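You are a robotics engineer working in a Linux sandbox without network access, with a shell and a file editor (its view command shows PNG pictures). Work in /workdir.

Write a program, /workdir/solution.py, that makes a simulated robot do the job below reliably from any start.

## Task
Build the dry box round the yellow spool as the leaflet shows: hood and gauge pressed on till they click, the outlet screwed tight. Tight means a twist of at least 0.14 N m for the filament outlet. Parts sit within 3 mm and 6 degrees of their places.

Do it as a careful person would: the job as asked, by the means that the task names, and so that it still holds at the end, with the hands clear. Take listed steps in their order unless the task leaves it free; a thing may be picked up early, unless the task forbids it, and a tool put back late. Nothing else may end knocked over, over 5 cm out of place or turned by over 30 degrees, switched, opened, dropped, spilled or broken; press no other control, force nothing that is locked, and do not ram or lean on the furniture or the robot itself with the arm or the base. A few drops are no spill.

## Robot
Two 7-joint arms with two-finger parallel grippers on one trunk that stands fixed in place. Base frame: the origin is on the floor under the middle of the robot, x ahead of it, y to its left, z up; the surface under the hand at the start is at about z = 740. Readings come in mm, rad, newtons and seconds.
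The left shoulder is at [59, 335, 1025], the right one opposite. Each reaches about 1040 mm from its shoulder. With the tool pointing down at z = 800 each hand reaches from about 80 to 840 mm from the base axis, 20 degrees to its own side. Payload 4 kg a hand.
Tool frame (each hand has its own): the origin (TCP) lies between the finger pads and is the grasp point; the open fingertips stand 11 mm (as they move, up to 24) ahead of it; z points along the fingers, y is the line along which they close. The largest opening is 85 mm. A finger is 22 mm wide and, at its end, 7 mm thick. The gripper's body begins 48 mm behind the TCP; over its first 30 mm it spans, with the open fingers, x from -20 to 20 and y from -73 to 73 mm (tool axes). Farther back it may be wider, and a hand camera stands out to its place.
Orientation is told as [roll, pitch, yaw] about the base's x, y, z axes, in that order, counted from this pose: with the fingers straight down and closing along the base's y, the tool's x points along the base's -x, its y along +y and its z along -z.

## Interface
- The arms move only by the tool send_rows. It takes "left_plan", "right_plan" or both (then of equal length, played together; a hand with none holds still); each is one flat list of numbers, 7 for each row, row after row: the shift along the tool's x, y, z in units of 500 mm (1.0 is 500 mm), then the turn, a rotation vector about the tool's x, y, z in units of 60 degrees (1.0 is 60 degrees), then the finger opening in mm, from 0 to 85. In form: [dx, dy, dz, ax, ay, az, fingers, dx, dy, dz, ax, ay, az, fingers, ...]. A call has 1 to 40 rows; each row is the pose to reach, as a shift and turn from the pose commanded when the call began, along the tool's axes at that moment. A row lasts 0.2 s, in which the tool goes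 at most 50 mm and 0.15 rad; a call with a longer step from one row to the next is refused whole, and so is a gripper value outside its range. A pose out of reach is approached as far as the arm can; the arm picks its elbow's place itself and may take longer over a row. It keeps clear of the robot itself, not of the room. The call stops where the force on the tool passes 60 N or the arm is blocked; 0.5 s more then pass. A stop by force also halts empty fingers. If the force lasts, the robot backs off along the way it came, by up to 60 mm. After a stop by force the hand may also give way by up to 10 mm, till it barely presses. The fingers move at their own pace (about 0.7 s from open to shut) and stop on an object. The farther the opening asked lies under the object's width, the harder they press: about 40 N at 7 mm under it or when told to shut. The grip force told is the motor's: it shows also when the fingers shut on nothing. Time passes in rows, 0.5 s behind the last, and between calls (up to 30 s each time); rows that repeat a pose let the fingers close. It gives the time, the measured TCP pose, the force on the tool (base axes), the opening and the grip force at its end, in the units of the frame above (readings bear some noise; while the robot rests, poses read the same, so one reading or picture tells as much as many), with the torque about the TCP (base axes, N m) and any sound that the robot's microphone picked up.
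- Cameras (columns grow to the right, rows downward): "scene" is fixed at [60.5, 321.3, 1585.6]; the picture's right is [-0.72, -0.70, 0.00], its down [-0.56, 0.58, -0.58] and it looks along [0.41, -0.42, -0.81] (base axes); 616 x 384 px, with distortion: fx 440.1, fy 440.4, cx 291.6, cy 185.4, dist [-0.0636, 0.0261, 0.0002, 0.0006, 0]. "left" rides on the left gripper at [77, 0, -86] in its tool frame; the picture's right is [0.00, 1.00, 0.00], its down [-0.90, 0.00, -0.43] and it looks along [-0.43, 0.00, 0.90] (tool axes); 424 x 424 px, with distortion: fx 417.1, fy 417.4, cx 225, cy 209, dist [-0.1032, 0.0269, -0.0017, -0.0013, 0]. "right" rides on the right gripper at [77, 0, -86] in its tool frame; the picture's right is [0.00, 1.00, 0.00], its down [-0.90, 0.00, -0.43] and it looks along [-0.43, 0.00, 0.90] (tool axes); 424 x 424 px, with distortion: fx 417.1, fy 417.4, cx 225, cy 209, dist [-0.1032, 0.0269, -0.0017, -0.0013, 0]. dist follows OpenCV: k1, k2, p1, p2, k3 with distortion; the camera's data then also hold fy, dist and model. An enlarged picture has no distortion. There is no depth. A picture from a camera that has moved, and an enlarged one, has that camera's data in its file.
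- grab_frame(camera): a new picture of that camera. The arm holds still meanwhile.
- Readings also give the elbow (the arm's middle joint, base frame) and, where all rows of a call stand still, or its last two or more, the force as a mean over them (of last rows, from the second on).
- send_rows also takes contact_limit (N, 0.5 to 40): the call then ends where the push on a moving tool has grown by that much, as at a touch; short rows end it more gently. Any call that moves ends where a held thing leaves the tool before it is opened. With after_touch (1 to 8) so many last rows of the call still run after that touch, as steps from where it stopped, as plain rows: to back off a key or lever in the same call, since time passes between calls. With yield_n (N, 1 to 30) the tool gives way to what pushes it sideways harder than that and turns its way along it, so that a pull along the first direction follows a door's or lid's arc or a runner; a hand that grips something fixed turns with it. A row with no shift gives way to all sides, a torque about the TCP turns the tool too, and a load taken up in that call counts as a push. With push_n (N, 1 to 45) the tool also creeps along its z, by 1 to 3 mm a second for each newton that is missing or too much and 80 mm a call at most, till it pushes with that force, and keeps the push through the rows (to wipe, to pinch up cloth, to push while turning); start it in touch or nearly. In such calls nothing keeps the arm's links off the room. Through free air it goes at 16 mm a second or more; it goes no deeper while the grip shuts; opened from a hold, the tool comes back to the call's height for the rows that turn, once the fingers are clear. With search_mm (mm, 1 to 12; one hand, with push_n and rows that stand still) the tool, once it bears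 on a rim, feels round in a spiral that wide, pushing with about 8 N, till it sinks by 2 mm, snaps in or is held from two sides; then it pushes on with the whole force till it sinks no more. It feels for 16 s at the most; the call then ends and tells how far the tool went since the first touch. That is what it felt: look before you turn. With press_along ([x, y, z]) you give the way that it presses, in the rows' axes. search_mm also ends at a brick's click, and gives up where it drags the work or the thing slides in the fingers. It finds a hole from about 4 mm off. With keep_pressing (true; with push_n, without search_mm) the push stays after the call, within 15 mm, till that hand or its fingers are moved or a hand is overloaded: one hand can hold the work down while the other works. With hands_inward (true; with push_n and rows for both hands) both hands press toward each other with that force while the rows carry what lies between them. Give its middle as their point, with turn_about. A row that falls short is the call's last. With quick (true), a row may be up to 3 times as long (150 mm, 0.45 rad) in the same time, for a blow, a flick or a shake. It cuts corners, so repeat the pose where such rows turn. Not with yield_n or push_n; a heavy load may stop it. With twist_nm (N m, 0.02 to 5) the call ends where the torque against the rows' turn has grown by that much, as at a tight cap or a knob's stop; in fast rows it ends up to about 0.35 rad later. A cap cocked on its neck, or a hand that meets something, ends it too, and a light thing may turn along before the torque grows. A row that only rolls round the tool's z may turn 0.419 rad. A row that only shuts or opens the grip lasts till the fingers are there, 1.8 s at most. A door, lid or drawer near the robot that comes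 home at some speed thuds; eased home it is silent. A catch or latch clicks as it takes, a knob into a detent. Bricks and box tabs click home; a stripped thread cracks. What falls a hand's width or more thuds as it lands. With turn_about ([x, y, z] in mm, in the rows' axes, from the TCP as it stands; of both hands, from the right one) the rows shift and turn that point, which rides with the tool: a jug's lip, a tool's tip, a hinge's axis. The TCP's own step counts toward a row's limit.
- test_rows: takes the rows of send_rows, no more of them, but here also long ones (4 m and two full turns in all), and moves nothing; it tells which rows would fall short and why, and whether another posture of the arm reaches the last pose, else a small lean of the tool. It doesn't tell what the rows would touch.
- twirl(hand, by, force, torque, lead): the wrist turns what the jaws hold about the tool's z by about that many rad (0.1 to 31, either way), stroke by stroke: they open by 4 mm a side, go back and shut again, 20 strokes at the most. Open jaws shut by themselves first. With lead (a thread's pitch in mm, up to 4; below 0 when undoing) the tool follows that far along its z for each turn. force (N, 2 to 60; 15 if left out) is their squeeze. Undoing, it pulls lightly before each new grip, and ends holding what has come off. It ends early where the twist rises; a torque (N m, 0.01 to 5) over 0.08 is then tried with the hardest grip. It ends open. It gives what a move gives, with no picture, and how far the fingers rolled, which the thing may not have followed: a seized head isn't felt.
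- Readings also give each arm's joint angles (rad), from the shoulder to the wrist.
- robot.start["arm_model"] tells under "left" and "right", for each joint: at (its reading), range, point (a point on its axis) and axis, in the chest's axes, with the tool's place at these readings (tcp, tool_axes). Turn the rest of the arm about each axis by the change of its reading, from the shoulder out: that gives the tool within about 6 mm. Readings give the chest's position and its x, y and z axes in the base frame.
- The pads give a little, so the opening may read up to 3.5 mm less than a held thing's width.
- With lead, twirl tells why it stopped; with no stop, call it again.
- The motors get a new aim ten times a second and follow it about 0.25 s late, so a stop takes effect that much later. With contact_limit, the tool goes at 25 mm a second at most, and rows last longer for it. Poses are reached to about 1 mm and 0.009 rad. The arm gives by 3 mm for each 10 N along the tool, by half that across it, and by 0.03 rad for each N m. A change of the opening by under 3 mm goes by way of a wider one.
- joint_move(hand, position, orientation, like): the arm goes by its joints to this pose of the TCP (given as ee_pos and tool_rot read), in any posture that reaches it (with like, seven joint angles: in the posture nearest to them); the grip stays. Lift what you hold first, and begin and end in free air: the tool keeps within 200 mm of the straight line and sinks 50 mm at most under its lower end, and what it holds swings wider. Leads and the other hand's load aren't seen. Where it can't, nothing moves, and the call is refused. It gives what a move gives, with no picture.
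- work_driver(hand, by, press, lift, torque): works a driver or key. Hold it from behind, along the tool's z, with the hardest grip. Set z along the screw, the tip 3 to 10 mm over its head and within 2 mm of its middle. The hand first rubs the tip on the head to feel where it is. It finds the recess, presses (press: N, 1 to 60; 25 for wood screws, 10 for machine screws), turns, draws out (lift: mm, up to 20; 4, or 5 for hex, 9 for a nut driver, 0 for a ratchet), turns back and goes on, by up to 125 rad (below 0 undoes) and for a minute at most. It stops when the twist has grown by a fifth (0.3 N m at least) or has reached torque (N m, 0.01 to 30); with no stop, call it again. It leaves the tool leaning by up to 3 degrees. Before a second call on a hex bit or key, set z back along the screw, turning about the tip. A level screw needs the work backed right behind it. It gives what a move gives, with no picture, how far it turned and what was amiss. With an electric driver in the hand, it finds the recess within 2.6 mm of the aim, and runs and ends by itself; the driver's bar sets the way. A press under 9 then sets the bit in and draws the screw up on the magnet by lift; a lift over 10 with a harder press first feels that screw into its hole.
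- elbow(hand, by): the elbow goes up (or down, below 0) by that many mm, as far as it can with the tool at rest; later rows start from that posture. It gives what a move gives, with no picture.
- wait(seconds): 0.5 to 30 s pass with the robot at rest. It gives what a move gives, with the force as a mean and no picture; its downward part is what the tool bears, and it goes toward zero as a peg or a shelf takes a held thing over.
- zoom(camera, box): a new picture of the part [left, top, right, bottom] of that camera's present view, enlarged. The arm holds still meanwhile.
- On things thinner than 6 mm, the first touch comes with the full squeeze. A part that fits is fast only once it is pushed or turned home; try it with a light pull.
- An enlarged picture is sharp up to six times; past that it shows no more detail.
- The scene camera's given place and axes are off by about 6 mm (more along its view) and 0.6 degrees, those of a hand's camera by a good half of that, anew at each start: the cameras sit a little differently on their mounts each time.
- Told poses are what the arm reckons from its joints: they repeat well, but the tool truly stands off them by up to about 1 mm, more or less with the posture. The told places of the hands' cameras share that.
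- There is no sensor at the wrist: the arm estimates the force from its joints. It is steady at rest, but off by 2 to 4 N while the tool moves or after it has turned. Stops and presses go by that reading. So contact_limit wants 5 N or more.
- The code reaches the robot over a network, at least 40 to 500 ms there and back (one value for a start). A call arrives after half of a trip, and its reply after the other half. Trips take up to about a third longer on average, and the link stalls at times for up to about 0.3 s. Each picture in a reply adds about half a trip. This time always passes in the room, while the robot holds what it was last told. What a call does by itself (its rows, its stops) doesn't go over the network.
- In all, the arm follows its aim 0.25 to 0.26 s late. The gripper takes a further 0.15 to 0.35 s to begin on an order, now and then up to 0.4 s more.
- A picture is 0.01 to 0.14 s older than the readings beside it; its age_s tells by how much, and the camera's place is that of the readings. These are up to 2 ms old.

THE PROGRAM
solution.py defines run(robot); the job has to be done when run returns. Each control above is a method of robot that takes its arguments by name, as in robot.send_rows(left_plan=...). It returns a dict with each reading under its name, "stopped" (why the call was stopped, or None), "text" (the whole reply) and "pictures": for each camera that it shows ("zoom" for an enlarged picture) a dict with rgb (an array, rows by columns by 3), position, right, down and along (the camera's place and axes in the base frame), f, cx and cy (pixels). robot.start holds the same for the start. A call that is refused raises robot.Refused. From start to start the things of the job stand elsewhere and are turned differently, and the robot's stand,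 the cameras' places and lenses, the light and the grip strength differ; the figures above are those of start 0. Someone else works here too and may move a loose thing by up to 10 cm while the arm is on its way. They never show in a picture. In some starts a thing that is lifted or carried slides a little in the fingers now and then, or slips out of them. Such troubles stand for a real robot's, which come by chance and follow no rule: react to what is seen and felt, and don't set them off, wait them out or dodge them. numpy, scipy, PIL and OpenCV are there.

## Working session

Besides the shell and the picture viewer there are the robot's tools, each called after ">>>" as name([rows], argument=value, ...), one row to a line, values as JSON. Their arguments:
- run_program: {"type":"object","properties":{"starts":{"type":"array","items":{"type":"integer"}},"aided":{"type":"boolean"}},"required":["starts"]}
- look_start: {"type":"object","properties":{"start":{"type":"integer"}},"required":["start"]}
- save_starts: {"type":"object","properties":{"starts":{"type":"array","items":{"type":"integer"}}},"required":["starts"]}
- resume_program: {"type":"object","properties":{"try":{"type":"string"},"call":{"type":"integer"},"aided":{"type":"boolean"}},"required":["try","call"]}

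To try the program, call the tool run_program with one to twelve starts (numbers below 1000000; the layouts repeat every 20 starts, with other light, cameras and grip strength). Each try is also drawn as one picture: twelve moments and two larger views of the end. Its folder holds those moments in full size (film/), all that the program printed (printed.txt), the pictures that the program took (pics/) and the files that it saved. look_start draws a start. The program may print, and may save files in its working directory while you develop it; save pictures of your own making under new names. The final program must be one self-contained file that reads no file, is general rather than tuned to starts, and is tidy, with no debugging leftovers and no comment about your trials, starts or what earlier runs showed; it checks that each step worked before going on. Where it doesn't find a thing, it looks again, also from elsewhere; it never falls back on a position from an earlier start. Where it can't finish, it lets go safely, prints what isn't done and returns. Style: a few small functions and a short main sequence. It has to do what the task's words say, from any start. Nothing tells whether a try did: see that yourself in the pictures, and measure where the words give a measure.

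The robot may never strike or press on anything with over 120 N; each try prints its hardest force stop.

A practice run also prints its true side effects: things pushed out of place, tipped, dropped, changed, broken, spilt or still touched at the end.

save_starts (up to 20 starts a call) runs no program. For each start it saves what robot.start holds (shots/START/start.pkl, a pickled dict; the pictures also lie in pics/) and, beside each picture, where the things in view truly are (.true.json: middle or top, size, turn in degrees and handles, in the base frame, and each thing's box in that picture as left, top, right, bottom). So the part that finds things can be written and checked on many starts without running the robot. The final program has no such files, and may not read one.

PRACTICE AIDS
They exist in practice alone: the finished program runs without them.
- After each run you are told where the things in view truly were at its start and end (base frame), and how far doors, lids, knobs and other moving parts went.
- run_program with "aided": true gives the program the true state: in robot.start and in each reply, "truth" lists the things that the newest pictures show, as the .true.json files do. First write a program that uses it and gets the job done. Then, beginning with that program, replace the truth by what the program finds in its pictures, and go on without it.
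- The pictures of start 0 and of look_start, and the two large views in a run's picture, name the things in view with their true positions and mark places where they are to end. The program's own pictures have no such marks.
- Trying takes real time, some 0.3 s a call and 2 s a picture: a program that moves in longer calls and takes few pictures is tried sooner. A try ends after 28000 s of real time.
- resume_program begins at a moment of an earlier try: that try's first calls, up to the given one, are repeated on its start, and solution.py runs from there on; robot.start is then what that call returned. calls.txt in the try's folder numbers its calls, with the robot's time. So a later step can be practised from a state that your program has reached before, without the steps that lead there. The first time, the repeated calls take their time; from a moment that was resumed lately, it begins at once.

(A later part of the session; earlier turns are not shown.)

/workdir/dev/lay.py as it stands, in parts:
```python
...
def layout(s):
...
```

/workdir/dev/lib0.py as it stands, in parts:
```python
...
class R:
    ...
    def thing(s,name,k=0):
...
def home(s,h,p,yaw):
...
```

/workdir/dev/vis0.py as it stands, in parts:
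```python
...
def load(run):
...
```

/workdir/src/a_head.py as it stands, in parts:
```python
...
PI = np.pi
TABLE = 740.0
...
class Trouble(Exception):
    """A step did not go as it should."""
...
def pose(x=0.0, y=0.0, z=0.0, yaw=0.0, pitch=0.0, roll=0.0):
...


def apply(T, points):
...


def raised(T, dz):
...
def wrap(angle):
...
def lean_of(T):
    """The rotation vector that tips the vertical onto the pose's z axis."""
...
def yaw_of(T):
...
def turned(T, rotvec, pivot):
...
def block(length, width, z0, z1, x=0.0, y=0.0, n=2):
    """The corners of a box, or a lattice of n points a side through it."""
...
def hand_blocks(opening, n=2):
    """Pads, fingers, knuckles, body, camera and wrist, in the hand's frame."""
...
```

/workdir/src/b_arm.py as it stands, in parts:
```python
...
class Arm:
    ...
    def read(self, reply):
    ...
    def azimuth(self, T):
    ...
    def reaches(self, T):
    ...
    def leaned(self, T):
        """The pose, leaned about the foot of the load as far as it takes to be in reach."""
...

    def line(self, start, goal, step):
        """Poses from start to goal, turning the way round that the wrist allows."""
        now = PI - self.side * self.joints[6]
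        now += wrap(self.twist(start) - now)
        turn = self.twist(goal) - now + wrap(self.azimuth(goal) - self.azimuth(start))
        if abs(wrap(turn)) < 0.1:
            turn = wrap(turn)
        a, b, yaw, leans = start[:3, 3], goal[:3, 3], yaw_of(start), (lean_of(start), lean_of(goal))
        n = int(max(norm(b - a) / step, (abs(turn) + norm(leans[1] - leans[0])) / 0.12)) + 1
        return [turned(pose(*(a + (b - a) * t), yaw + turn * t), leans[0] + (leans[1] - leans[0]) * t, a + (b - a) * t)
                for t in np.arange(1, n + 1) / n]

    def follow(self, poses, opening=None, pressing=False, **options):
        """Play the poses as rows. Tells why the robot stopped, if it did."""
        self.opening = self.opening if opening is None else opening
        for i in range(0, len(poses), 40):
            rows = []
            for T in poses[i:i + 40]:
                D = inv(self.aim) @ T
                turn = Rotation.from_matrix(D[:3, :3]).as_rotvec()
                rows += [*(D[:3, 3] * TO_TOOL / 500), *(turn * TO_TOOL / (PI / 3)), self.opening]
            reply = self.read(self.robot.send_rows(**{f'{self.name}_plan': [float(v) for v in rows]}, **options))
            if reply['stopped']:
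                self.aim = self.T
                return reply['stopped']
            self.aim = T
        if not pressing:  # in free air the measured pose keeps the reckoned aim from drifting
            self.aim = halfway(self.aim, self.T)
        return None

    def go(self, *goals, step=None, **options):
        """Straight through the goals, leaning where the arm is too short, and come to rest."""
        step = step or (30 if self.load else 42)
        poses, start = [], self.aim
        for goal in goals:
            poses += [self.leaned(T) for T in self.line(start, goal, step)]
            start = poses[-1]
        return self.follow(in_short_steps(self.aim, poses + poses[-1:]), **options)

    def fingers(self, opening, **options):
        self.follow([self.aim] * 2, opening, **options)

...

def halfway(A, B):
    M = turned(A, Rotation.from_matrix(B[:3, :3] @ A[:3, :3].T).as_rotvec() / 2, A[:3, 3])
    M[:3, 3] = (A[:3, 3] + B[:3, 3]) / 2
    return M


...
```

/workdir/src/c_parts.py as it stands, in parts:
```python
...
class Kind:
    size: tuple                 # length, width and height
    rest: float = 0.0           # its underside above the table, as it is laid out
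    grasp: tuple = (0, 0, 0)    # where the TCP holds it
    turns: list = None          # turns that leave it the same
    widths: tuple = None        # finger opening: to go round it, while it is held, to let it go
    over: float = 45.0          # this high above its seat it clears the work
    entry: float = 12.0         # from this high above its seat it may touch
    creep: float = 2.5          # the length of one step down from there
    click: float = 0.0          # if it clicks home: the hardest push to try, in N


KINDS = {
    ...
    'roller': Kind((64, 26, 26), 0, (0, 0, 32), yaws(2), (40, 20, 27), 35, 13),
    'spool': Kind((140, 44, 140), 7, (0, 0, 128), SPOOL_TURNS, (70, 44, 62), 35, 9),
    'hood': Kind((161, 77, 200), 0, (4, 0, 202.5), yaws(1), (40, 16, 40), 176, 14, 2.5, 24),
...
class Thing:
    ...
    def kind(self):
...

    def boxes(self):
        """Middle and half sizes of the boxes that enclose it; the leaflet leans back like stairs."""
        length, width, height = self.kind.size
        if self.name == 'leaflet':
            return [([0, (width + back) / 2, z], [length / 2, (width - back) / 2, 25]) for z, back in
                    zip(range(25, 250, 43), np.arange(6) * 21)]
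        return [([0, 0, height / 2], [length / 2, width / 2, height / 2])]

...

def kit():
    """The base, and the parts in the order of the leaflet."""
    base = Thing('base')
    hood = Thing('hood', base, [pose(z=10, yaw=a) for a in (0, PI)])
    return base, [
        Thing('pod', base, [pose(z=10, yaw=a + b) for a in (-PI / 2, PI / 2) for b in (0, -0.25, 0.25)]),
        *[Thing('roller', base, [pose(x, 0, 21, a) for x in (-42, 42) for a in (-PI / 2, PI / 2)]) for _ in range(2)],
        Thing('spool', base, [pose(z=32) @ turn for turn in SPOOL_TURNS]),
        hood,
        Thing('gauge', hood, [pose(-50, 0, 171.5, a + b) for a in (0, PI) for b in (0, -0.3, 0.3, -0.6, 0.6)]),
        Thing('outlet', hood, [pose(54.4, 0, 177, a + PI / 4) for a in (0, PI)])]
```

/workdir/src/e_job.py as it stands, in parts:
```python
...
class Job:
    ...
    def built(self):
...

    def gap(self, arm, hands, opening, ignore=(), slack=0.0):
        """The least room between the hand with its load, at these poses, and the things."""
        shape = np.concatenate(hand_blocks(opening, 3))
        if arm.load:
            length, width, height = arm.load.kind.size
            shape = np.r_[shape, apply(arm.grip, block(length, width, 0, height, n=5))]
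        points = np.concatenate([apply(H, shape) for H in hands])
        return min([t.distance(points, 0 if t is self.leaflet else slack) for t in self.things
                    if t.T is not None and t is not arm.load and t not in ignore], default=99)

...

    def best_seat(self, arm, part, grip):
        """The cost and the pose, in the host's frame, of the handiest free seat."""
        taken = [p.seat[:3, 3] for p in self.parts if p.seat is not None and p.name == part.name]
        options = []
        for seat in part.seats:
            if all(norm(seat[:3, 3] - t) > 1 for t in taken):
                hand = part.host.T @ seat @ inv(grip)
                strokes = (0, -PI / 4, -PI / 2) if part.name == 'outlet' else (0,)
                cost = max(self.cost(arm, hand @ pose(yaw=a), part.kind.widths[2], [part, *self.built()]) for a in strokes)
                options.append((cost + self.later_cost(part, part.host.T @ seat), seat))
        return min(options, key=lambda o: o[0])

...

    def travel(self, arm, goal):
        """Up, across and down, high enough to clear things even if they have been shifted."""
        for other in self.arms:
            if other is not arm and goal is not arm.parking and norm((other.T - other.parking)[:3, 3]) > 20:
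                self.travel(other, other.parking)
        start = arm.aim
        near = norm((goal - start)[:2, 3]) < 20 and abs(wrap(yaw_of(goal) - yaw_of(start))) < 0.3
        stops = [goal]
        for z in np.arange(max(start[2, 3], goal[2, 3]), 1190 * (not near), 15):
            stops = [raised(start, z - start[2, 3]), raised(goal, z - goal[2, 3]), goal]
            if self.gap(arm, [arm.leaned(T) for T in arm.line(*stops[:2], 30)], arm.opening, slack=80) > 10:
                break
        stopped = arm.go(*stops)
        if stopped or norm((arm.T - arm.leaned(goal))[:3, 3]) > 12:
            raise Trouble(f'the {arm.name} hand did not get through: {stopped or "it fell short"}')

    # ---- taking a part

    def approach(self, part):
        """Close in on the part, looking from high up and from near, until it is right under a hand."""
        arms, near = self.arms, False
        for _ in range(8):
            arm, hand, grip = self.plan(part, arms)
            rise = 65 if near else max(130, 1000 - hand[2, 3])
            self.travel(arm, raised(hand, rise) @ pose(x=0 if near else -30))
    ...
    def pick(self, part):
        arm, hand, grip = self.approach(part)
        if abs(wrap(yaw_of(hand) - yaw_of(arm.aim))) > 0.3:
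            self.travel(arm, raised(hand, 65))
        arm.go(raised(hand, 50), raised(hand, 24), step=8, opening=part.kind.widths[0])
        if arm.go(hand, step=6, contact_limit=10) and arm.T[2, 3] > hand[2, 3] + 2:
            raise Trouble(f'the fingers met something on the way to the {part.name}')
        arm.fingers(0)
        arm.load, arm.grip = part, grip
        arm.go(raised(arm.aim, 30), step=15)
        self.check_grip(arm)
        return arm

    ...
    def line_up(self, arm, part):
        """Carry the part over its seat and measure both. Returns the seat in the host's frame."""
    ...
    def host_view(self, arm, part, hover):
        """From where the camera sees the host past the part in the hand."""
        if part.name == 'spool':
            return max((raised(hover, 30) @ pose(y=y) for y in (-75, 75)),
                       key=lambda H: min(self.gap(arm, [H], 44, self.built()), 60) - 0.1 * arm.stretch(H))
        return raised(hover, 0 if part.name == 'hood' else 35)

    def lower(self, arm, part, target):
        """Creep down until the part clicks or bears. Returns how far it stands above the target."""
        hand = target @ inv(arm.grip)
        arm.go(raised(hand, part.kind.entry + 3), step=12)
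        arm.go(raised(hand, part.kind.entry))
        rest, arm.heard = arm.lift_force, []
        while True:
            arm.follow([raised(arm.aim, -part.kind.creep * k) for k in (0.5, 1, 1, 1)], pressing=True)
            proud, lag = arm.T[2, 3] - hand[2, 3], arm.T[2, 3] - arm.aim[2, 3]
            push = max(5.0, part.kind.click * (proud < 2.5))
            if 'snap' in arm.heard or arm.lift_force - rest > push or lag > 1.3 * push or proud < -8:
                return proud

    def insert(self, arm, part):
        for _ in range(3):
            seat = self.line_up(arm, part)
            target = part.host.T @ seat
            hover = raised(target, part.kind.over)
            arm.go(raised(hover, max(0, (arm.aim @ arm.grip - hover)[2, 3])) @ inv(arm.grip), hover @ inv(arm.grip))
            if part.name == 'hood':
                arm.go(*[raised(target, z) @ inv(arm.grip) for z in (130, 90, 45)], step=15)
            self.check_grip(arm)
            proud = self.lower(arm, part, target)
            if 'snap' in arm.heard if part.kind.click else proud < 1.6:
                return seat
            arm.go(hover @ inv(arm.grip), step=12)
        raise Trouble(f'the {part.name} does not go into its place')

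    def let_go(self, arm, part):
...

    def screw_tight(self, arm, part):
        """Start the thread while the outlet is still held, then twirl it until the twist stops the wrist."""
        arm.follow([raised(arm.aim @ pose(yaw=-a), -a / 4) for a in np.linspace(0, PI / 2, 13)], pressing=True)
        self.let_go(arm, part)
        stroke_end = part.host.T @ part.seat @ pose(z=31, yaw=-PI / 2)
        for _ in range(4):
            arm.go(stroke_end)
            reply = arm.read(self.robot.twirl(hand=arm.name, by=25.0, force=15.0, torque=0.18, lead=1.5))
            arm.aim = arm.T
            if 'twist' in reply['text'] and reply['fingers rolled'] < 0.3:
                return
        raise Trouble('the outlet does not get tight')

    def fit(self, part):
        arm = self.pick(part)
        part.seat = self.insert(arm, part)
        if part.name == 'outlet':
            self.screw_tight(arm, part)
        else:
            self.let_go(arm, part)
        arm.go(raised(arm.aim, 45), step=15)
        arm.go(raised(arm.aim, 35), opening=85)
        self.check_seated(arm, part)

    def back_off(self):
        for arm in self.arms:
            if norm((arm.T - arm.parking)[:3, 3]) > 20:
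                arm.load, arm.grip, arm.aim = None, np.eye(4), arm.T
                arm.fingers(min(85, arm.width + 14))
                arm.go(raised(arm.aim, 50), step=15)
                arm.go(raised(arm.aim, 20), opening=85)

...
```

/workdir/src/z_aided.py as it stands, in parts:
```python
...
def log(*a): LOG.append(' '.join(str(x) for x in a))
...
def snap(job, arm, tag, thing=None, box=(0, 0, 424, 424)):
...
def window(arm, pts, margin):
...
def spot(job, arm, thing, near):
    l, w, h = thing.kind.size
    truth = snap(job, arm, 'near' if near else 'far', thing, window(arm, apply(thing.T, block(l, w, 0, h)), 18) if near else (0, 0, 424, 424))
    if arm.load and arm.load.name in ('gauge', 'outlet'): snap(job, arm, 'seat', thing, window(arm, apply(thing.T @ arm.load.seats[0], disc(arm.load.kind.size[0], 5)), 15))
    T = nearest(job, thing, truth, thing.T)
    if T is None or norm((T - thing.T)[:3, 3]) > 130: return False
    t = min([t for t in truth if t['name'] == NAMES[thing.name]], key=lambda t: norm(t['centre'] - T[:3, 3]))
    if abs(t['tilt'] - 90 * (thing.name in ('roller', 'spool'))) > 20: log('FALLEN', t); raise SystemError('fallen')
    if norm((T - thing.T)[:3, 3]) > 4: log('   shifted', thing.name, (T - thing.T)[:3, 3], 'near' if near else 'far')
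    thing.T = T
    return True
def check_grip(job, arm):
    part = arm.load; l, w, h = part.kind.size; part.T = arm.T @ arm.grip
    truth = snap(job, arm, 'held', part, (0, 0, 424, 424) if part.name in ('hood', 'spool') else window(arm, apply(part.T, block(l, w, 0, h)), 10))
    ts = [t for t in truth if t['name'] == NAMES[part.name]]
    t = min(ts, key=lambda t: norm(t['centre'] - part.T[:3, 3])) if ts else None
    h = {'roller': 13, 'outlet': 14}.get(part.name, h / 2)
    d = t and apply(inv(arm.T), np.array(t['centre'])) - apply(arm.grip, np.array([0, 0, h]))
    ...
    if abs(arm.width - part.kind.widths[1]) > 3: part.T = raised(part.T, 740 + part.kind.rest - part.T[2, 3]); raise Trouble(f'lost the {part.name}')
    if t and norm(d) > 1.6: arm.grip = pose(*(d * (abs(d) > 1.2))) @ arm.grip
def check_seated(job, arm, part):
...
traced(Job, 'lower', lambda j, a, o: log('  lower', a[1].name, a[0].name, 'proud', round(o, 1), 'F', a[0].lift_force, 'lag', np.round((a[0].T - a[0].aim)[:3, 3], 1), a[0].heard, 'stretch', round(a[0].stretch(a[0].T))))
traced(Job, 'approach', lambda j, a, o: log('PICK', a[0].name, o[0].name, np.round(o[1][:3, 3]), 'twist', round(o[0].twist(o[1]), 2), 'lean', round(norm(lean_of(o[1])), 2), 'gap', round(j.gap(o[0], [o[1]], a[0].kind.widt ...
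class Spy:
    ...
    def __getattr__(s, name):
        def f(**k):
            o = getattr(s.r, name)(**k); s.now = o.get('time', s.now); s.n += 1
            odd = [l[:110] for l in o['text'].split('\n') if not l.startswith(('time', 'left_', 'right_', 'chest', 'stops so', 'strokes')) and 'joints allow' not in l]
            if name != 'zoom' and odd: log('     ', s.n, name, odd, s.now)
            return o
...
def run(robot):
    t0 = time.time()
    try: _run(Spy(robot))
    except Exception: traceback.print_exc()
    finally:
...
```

```bash
cd /workdir; grep -E "held roller|lower roller|heard|left the" runs/025_start13/log.txt | cut -c1-170; echo; tail -n 12 runs/025_start0/log.txt | cut -c1-200;  grep -E "left the" runs/025_start[03]/log.txt | cut -c1-220; grep -h "held" runs/025_start[03]/log.txt | grep -v send_rows | awk '{print $2,$(NF-4)}' | tr '\n' ';'; python - <<'EOF'
import pickle,cv2,numpy as np
D=pickle.load(open('/workdir/runs/025_start13/data.pkl','rb'))
ims=[d['pic']['rgb'] for d in D if d['load']=='roller'][:8]
cv2.imwrite('/tmp/m.png',np.vstack([np.hstack(ims[:4]),np.hstack(ims[4:8])])[...,::-1])
EOF
```

```text
  held roller w 20.1 [-0.8  0.3 -1. ] 90 z 802 t 95.8
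  held roller w 20.1 [-0.8  0.1 -0.5] 90 z 864 t 103.9
  held roller w 20.1 [-0.5  0.7 -1. ] 90 z 829 t 105.7
  lower roller right proud 6.5 F 17.91 lag [0.4 0.2 6.6] [] stretch 538
  held roller w 20.1 [-0.   0.4  2.8] 74 z 862 t 119.5
  held roller w 20.1 [ 0.6  0.  -0.1] 74 z 824 t 121.3
  lower roller right proud 9.7 F 6.21 lag [1.  0.3 4.2] [] stretch 540
  held roller w 20.1 [-0.   0.1 -0.3] 73 z 860 t 130.7
  held roller w 20.1 [-0.2 -0.2 -0.7] 73 z 825 t 132.5
  lower roller right proud 9.4 F 7.76 lag [0.3 0.1 3.9] [] stretch 539

      225 send_rows ['heard: snap'] 351.6
  lower gauge right proud -0.2 F 4.93 lag [-0.4  0.1  1.3] ['snap'] stretch 539
SEATED gauge [-50.1   0.3 171.5] ['snap'] t 356.9
PICK outlet left [ 272. -139.  772.] twist 1.67 lean 0.0 gap 25 t 369.4
  held outlet w 26.0 [-0.7 -0.6  0.1] 1 z 802 t 376.8
  held outlet w 26.0 [-0.8 -0.4 -0.1] 1 z 1034 t 381.2
  held outlet w 26.0 [-0.8 -0.1 -0.2] 1 z 999 t 383.4
  lower outlet left proud 0.1 F 6.23 lag [ 0.1 -0.2  2.8] [] stretch 567
      261 twirl ['heard: pop', 'fingers rolled: 4.189', 'stopped: it has come off its thread and is still held'] 431.6
      263 twirl ['fingers rolled: 12.497', 'stopped: the twist at the wrist rose to the torque asked for'] 504.7
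      265 twirl ['fingers rolled: 0.035', 'stopped: the twist at the wrist rose to the torque asked for'] 519.2
SEATED outlet [ 53.7   0.9 172. ] ['pop'] t 522.4
runs/025_start0/log.txt:      193 send_rows ['heard: thud', 'stopped in row 16 (left hand): the held thing left the tool; the commanded pose is now the measured one'] 301.8
runs/025_start3/log.txt:      226 send_rows ['heard: thud', 'stopped in row 21 (left hand): the held thing left the tool; the commanded pose is now the measured one'] 331.9
pod 0;pod 0;pod 0;roller 90;roller 90;roller 90;roller 90;roller 90;roller 90;roller 90;spool 90;spool 90;spool 90;hood 0;hood 0;hood 0;gauge 1;gauge 0;gauge 0;gauge 0;outlet 1;outlet 1;outlet 1;twirl and;pod 0;pod 0;pod 0;roller 90;roller 91;roller 91;roller 90;roller 90;roller 90;spool 90;spool 90;spool 90;hood 0;hood 0;hood 2;hood 0;gauge 0;gauge 0;gauge 0;outlet 1;
```

View /tmp/m.png

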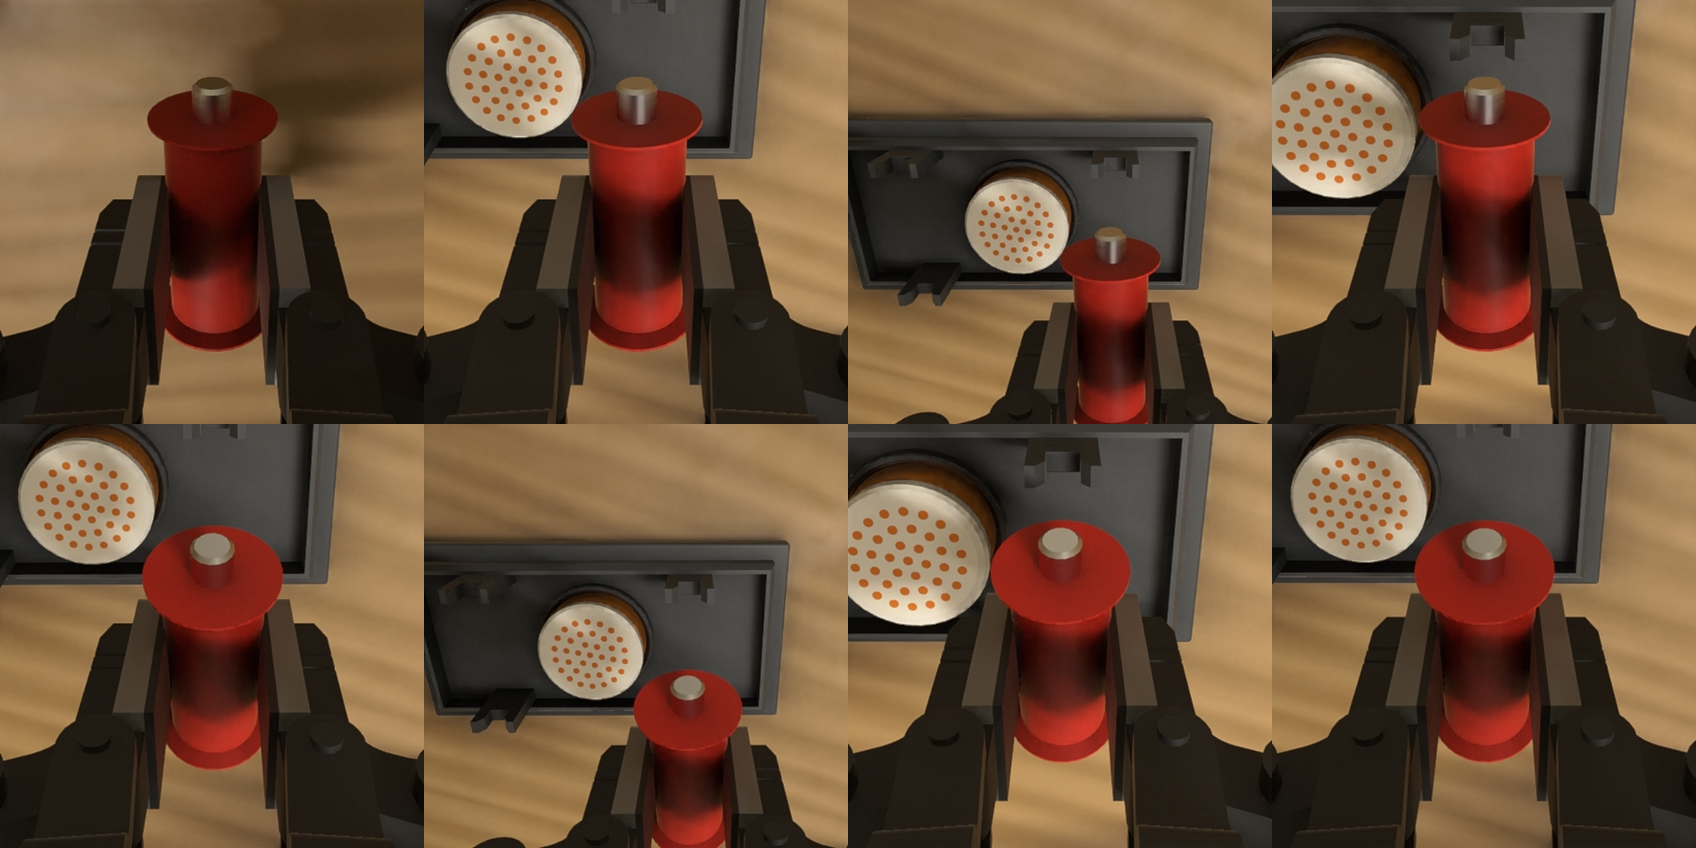

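```bash
cd /workdir/src; python - <<'EOF'
s=open('b_arm.py').read()
a=s.index("    def line(self"); b=s.index("    def follow(")
s=s[:a]+'''    def sweep(self, goal, bow):
        """Poses from here to the goal, bowed aside, turning the way round that the wrist allows."""
        now = PI - self.side * self.joints[6]
        now += wrap(self.twist(self.aim) - now)
        turn, a, b = self.twist(goal) - now, self.aim[:3, 3], goal[:3, 3]
        if abs(wrap(turn)) < 0.15:
            turn = wrap(turn)
        poses = []
        for t in np.linspace(0, 1, int(max((norm((b - a)[:2]) + norm(bow)) / 20, abs(turn) / 0.12)) + 2):
            p = a + (b - a) * t + 4 * t * (1 - t) * bow
            T = pose(*p, self.azimuth(pose(*p)) + now + turn * t)
            poses.append(turned(T, lean_of(self.aim) * (1 - t) + lean_of(goal) * t, p))
        return np.array(poses)

'''+s[b:]
a=s.index("    def go(self"); b=s.index("    def fingers(")
s=s[:a]+'''    def go(self, *goals, step=None, **options):
        """Straight through the goals, leaning where the arm is too short, and come to rest."""
        step = step or (self.load.kind.pace if self.load else 42)
        poses = [self.leaned(T) for T in in_steps([self.aim, *goals], step)]
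        return self.follow(in_steps([self.aim, *poses, poses[-1]], 48, 0.145), **options)

'''+s[b:]
a=s.index("def halfway(")
s=s[:a]+'''def between(A, B, t):
    M = turned(A, Rotation.from_matrix(B[:3, :3] @ A[:3, :3].T).as_rotvec() * t, A[:3, 3])
    M[:3, 3] += (B - A)[:3, 3] * t
    return M


def in_steps(poses, step, turn=0.13):
    """The poses after the first, with more put in wherever the way between two is too long."""
    out = []
    for A, B in zip(poses, poses[1:]):
        n = int(max(norm((B - A)[:3, 3]) / step, Rotation.from_matrix(B[:3, :3] @ A[:3, :3].T).magnitude() / turn)) + 1
        out += [between(A, B, k / n) for k in range(1, n + 1)]
    return out


'''
s=s.replace("halfway(self.aim, self.T)","between(self.aim, self.T, 0.5)")
s=s.replace("""                self.aim = self.T
                return reply['stopped']""","""                self.aim = self.T
                if 'contact_limit' not in options:
                    raise Trouble(reply['stopped'].split(';')[0])
                return reply['stopped']""")
open('b_arm.py','w').write(s)

s=open('c_parts.py').read()
s=s.replace("""    click: float = 0.0          # if it clicks home: the hardest push to try, in N
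""","""    click: float = 0.0          # if it clicks home: the hardest push to try, in N
    pace: float = 21.0          # how far it is carried in one row
""").replace("(70, 44, 62), 35, 9),","(70, 44, 62), 35, 9, pace=11),")
a=s.index("    def boxes("); b=s.index("def kit(")
s=s[:a]+'''    def top(self, points, margin):
        """How high it reaches at each of these places, if it is widened by the margin."""
        length, width, height = self.kind.size
        if self.name == 'leaflet':  # its origin is under its front edge, from where it leans back
            x, y = np.moveaxis(apply(inv(self.T), points)[..., :2], -1, 0)
            inside = (abs(x) < length / 2 + margin) & (y > -margin)
            return np.where(inside, TABLE + np.minimum(2 * (y + margin), height), -np.inf)
        level = pose(*self.T[:3, 3], yaw_of(self.T))
        corners = apply(inv(level) @ self.T, block(length, width, 0, height))
        local = apply(inv(level), points)[..., :2]
        inside = ((local > corners.min(0)[:2] - margin) & (local < corners.max(0)[:2] + margin)).all(-1)
        return np.where(inside, self.T[2, 3] + corners[:, 2].max(), -np.inf)


'''+s[b:]
open('c_parts.py','w').write(s)

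s=open('e_job.py').read()
a=s.index("    def gap("); b=s.index("    def best_seat(")
s=s[:a]+'''    def floor(self, arm, hands, opening, margin, ignore=()):
        """For each pose, the TCP's height at which the hand or its load would touch something below."""
        shape = np.concatenate([b[b[:, 2] == b[:, 2].min()] for b in hand_blocks(opening, 4)])
        if arm.load:
            length, width, height = arm.load.kind.size
            shape = np.r_[shape, apply(arm.grip, block(length, width, 0, height, n=4))]
        points = np.array([apply(H, shape) for H in hands])
        tops = [t.top(points, margin) for t in self.things if t.T is not None and t is not arm.load and t not in ignore]
        below = np.max([np.full(points.shape[:2], TABLE), *tops], axis=0)
        return (below - points[..., 2]).max(axis=1) + np.array(hands)[:, 2, 3]

    def cost(self, arm, hand, opening, ignore):
        """How awkward it is for this arm to come down to this pose."""
        stretch, twist = arm.stretch(hand), arm.twist(hand)
        crowded = sum(penalty for margin, penalty in ((2, 1000), (10, 100), (18, 40), (30, 15))
                      if self.floor(arm, [hand], opening, margin, ignore)[0] > hand[2, 3] + 0.01)
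        return (1000 * (not arm.reaches(hand)) + crowded + 0.6 * max(0, stretch - 630) + 3 * max(0, 280 - stretch)
                + 100 * norm(lean_of(hand)) + 200 * max(0, 0.5 - min(twist, 2 * PI - twist))
                + 2 * abs(twist - arm.twist(arm.T)))

'''+s[b:]
a=s.index("    def travel("); b=s.index("    # ---- taking a part")
s=s[:a]+'''    def route(self, arm, goal):
        """The way to the goal. A load goes low and round other things; an empty hand goes over them."""
        aside = np.cross((goal - arm.aim)[:3, 3], [0, 0, 1])
        options = []
        for bow in (0, -0.1, 0.1, -0.2, 0.2, -0.35, 0.35) if arm.load else (0,):
            way = arm.sweep(goal, bow * aside)
            z = self.floor(arm, way, arm.opening, 22 if arm.load else 70) + 14
            z = np.max([z, np.r_[z[1:], z[-1]], np.r_[z[0], z[:-1]]], axis=0)
            low, high = sorted((arm.aim[2, 3], goal[2, 3]))
            z = np.maximum(np.minimum(np.maximum.accumulate(z), np.maximum.accumulate(z[::-1])[::-1]), low if arm.load else high)
            way[:, 2, 3] = z
            astray = bow and any(arm.stretch(T) < 290 or T[0, 3] < 230 or T[1, 3] > 300 or not arm.reaches(T) for T in way[3:-3])
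            options.append((np.mean(z - low + 50) * (1 + 2.7 * bow ** 2) + 1000 * astray, way))
        return min(options, key=lambda o: o[0])[1]

    def travel(self, arm, goal):
        for other in self.arms:
            if other is not arm and goal is not arm.parking and norm((other.T - other.parking)[:3, 3]) > 20:
                self.travel(other, other.parking)
        near = norm((goal - arm.aim)[:2, 3]) < 35 and abs(wrap(yaw_of(goal) - yaw_of(arm.aim))) < 0.3
        arm.go(*([] if near else self.route(arm, goal)), goal)
        if norm((arm.T - arm.leaned(goal))[:3, 3]) > 12:
            raise Trouble(f'the {arm.name} hand fell short')

'''+s[b:]
s=s.replace("arm.go(raised(arm.aim, 30), step=15)\n        self.check_grip","arm.go(raised(arm.aim, 16), step=8)\n        self.check_grip")
s=s.replace("key=lambda H: min(self.gap(arm, [H], 44, self.built()), 60) - 0.1 * arm.stretch(H))","key=lambda H: -self.cost(arm, H, 44, self.built()))")
a=s.index("    def screw_tight("); b=s.index("    def fit(")
s=s[:a]+'''    def click_hood_again(self, hood):
        """Take the hood by its handle where it sits, and press it home."""
        arm, hand, grip = self.approach(hood)
        arm.go(raised(hand, 40), hand, step=12, opening=hood.kind.widths[0])
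        arm.fingers(0)
        arm.load, arm.grip = hood, grip
        for lift in (0, 6):
            self.lower(arm, hood, hood.host.T @ hood.seat, lift)
            if 'snap' in arm.heard:
                break
        self.let_go(arm, hood)
        arm.go(raised(arm.aim, 60), step=15)
        arm.fingers(85)
        if 'snap' not in arm.heard:
            raise Trouble('the hood does not click again')

    def screw_tight(self, arm, part):
        """Start the thread while the outlet is still held, then twirl it until the twist stops the wrist."""
        arm.follow([raised(arm.aim @ pose(yaw=-a), -a / 4) for a in np.linspace(0, PI / 2, 13)], pressing=True)
        self.let_go(arm, part)
        for _ in range(6):
            stroke_end = part.host.T @ part.seat @ pose(z=31, yaw=-PI / 2)
            if 'pop' in arm.heard:
                arm.go(raised(arm.aim, 60), step=15)
                arm.fingers(85)
                self.click_hood_again(part.host)
                self.travel(arm, raised(stroke_end, 60))
                self.spot(arm, part.host, True)
                stroke_end = part.host.T @ part.seat @ pose(z=31, yaw=-PI / 2)
                arm.go(raised(stroke_end, 25), opening=38)
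                arm.heard = []
            arm.go(stroke_end, step=8)
            reply = arm.read(self.robot.twirl(hand=arm.name, by=25.0, force=4.0, torque=0.18, lead=1.5))
            arm.aim = arm.T
            if 'twist' in reply['text'] and reply['fingers rolled'] < 0.3 and 'pop' not in arm.heard:
                return
        raise Trouble('the outlet does not get tight')

'''+s[b:]
s=s.replace("def lower(self, arm, part, target):","def lower(self, arm, part, target, entry):").replace("""        arm.go(raised(hand, part.kind.entry + 3), step=12)
        arm.go(raised(hand, part.kind.entry))
""","""        if entry:
            arm.go(raised(hand, entry + 3), step=12)
            arm.go(raised(hand, entry))
""").replace("proud = self.lower(arm, part, target)","proud = self.lower(arm, part, target, part.kind.entry)")
s=s.replace("""        for _ in range(3):
            seat = self.line_up(arm, part)
            target = part.host.T @ seat
""","""        for nudge in (0, 1, -1):
            seat = self.line_up(arm, part)
            target = part.host.T @ seat @ pose(x=nudge)
""")
s=s.replace("""                arm.load, arm.grip, arm.aim = None, np.eye(4), arm.T
""","""                if arm.load:
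                    arm.load.T = pose(*arm.T[:2, 3], TABLE, yaw_of(arm.T @ arm.grip))
                arm.load, arm.grip, arm.aim = None, np.eye(4), arm.T
""")
open('e_job.py','w').write(s)
s=open('z_aided.py').read()
s=s.replace(", 'gap', round(j.gap(o[0], [o[1]], a[0].kind.widths[0], [a[0]]))","")
s=s.replace("if t and norm(d) > 1.6: arm.grip = pose(*(d * (abs(d) > 1.2))) @ arm.grip","if t and norm(d) > 1.6: arm.grip = pose(*(d * (abs(d) > 1.2))) @ arm.grip; log('   SLID', part.name, np.round(d, 1), t['tilt'])")
s=s.replace("log('FALLEN', t); raise SystemError('fallen')","log('FALLEN', t); fallen(job, arm, thing, T); raise SystemError('fallen')")
s=s.replace("def check_grip(job","""def fallen(job, arm, thing, T):
    thing.T = raised(T, 740 - T[2, 3]); l, w, h = thing.kind.size
    for z in (1000, max(850, 780 + h)):
        job.travel(arm, pose(*T[:2, 3], z, arm.azimuth(T) + 2.2)); snap(job, arm, 'fallen', thing)
    snap(job, arm, 'fallen', thing, window(arm, apply(thing.T, block(l, w, 0, h)), 18))
def check_grip(job""")
s=s.replace("if name != 'zoom' and odd: log('     ', s.n, name, odd, s.now)","if name != 'zoom' and odd: log('     ', s.n, name, odd, s.now, o['left_ee_pos'] if 'left' in str(k) else o['right_ee_pos'])")
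s=s.replace("except Exception: traceback.print_exc()","except SystemError: print('fallen')\n    except Exception: traceback.print_exc()")
open('z_aided.py','w').write(s)
EOF
cat a_head.py b_arm.py c_parts.py e_job.py z_aided.py > ../solution.py
cat > /workdir/dev/fake.py <<'EOF'
"""kinematic stand-in for the robot, to catch coding errors before a try"""
import sys,pickle,runpy,time,numpy as np
from scipy.spatial.transform import Rotation as Rot
sys.path.insert(0,'/workdir/dev'); from lay import layout
G=runpy.run_path('/workdir/solution.py',run_name='x'); G=G['run'].__globals__
s=int(sys.argv[1]); st=pickle.load(open(f'/workdir/shots/{s}/start.pkl','rb')); TR=layout(s); st['truth']=TR
class Fake:
    class Refused(Exception): pass
    start=st
    def __init__(f): f.T={h:G['pose'](*st[h+'_ee_pos'],*st[h+'_tool_rot'][::-1]) for h in('left','right')}; f.w={'left':85,'right':85}; f.t=0; f.n=0
    def out(f,text=''):
        o={'stopped':None,'text':text,'time':round(f.t,1),'truth':TR,'pictures':{'zoom':None}}
        for h,T in f.T.items():
            sd=1 if h=='left' else -1; psi=(G['yaw_of'](T)-np.arctan2(T[1,3]-330*sd,T[0,3]-60))%(2*np.pi)
            o.update({h+'_ee_pos':list(T[:3,3]),h+'_tool_rot':list(Rot.from_matrix(T[:3,:3]).as_euler('xyz')),h+'_contact_force':[0,0,0],h+'_gripper_width':f.w[h],h+'_joint angles':[0]*6+[sd*(np.pi-psi)]})
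        return o
    def zoom(f,**k): return f.out()
    def joint_move(f,hand,position,orientation,like): f.T[hand]=G['pose'](*position,orientation[2]); return f.out()
    def twirl(f,**k): return {**f.out('twist'),'fingers rolled':0}
    def send_rows(f,**k):
        h=[x for x in k if 'plan' in x][0][:-5]; r=np.reshape(k[h+'_plan'],(-1,7)); assert len(r)<=40
        d=np.diff(np.r_[np.zeros((1,7)),r],axis=0); assert np.linalg.norm(d[:,:3],axis=1).max()*500<=50.01,d
        R=Rot.from_rotvec(np.r_[np.zeros((1,3)),r[:,3:6]*np.pi/3]); assert (R[:-1].inv()*R[1:]).magnitude().max()<=.15
        D=np.eye(4); D[:3,3]=r[-1,:3]*500*[-1,1,-1]; D[:3,:3]=Rot.from_rotvec(r[-1,3:6]*np.pi/3*[-1,1,-1]).as_matrix(); f.T[h]=f.T[h]@D; f.w[h]=r[-1,6]; f.t+=len(r)*.2+.5
        return f.out()
J=G['Job']
def lower(j,arm,part,target,entry): arm.go(target@np.linalg.inv(arm.grip)); arm.heard=['snap']; return 0
def seated(j,arm,part): part.T=part.host.T@part.seat@(np.eye(4)); TR[:]=[t for t in TR]; 
def spot(j,arm,t,near): return True
def route(j,arm,goal,f=J.route):
    w=f(j,arm,goal)
    if arm.load: print('   route',arm.load.name,arm.name,len(w),'z',np.round(w[::max(1,len(w)//7),2,3]-w[0,2,3]*0-740).astype(int))
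    return w
J.lower,J.check_seated,J.check_grip,J.spot,J.route=lower,seated,lambda j,a:None,spot,route
t=time.time(); f=Fake(); G['_run'](G['Spy'](f)); print(s,'sim',round(f.t),'cpu',round(time.time()-t),[l.split()[1:3] for l in G['LOG'] if l.startswith('PICK')] if len(sys.argv)>2 else '')
EOF
cd /workdir; python dev/fake.py 17 1; for s in $(seq 0 19); do python dev/fake.py $s | grep -v route | tr '\n' ' '; done
```

```text
   route pod right 18 z [ 46 197 244 244 244 244 244 166  84]
   route roller right 23 z [113  86  86  86  86  86  86  86]
   route roller right 24 z [ 48 113  86  86  86  86  86  86]
   route spool right 19 z [183 183 183 183 183 183 184 186 188 342]
   route hood right 12 z [218 218 218 257 257 388 388 388 388 388 388 388]
   route gauge right 8 z [144 256 256 256 256 256 256 256]
   route outlet right 19 z [ 48  48  48  48  48 176 207 256 256 256]
17 sim 219 cpu 3 [['pod', 'right'], ['roller', 'right'], ['roller', 'right'], ['spool', 'right'], ['hood', 'right'], ['gauge', 'right'], ['outlet', 'right']]
0 sim 248 cpu 3  1 sim 237 cpu 3  Trying the roller again: no hand can take the roller to its place Trying the roller again: no hand can take the roller to its place Trying the roller again: no hand can take the roller to its place Trying the roller again: no hand can take the roller to its place Not done: the roller is not fitted 2 sim 78 cpu 1  3 sim 238 cpu 3  4 sim 239 cpu 3  5 sim 229 cpu 3  6 sim 231 cpu 3  7 sim 262 cpu 3  Trying the roller again: no hand can take the roller to its place Trying the roller again: no hand can take the roller to its place Trying the roller again: no hand can take the roller to its place Trying the roller again: no hand can take the roller to its place Not done: the roller is not fitted 8 sim 78 cpu 1  9 sim 243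 cpu 3  10 sim 243 cpu 3  11 sim 230 cpu 3  Trying the outlet again: no hand can take the outlet to its place Trying the outlet again: no hand can take the outlet to its place Trying the outlet again: no hand can take the outlet to its place Trying the outlet again: no hand can take the outlet to its place Not done: the outlet is not fitted 12 sim 220 cpu 3  13 sim 233 cpu 3  14 sim 254 cpu 3  15 sim 255 cpu 3  16 sim 236 cpu 3  17 sim 219 cpu 3  19 sim 238 cpu 3  Traceback (most recent call last):
  File "/workdir/dev/fake.py", line 35, in <module>
    t=time.time(); f=Fake(); G['_run'](G['Spy'](f)); print(s,'sim',round(f.t),'cpu',round(time.time()-t),[l.split()[1:3] for l in G['LOG'] if l.startswith('PICK')] if len(sys.argv)>2 else '')
                             ~~~~~~~~~^^^^^^^^^^^^^
  File "/workdir/solution.py", line 553, in run
    job.build(part)
    ~~~~~~~~~^^^^^^
  File "/workdir/solution.py", line 536, in build
    return self.fit(part)
           ~~~~~~~~^^^^^^
  File "/workdir/solution.py", line 513, in fit
    arm = self.pick(part)
  File "/workdir/solution.py", line 405, in pick
    arm, hand, grip = self.approach(part)
                      ~~~~~~~~~~~~~^^^^^^
  File "/workdir/solution.py", line 646, in g
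    out = f(self, *a, **k); show(self, a, out); return out
  File "/workdir/solution.py", line 388, in approach
    arm, hand, grip = self.plan(part, arms)
                      ~~~~~~~~~^^^^^^^^^^^^
  File "/workdir/solution.py", line 351, in plan
    hand = part.T @ turn @ inv(grip)
           ~~~~~~~^~~~~~
ValueError: matmul: Input operand 0 does not have enough dimensions (has 0, gufunc core with signature (n?,k),(k,m?)->(n?,m?) requires 1)
```

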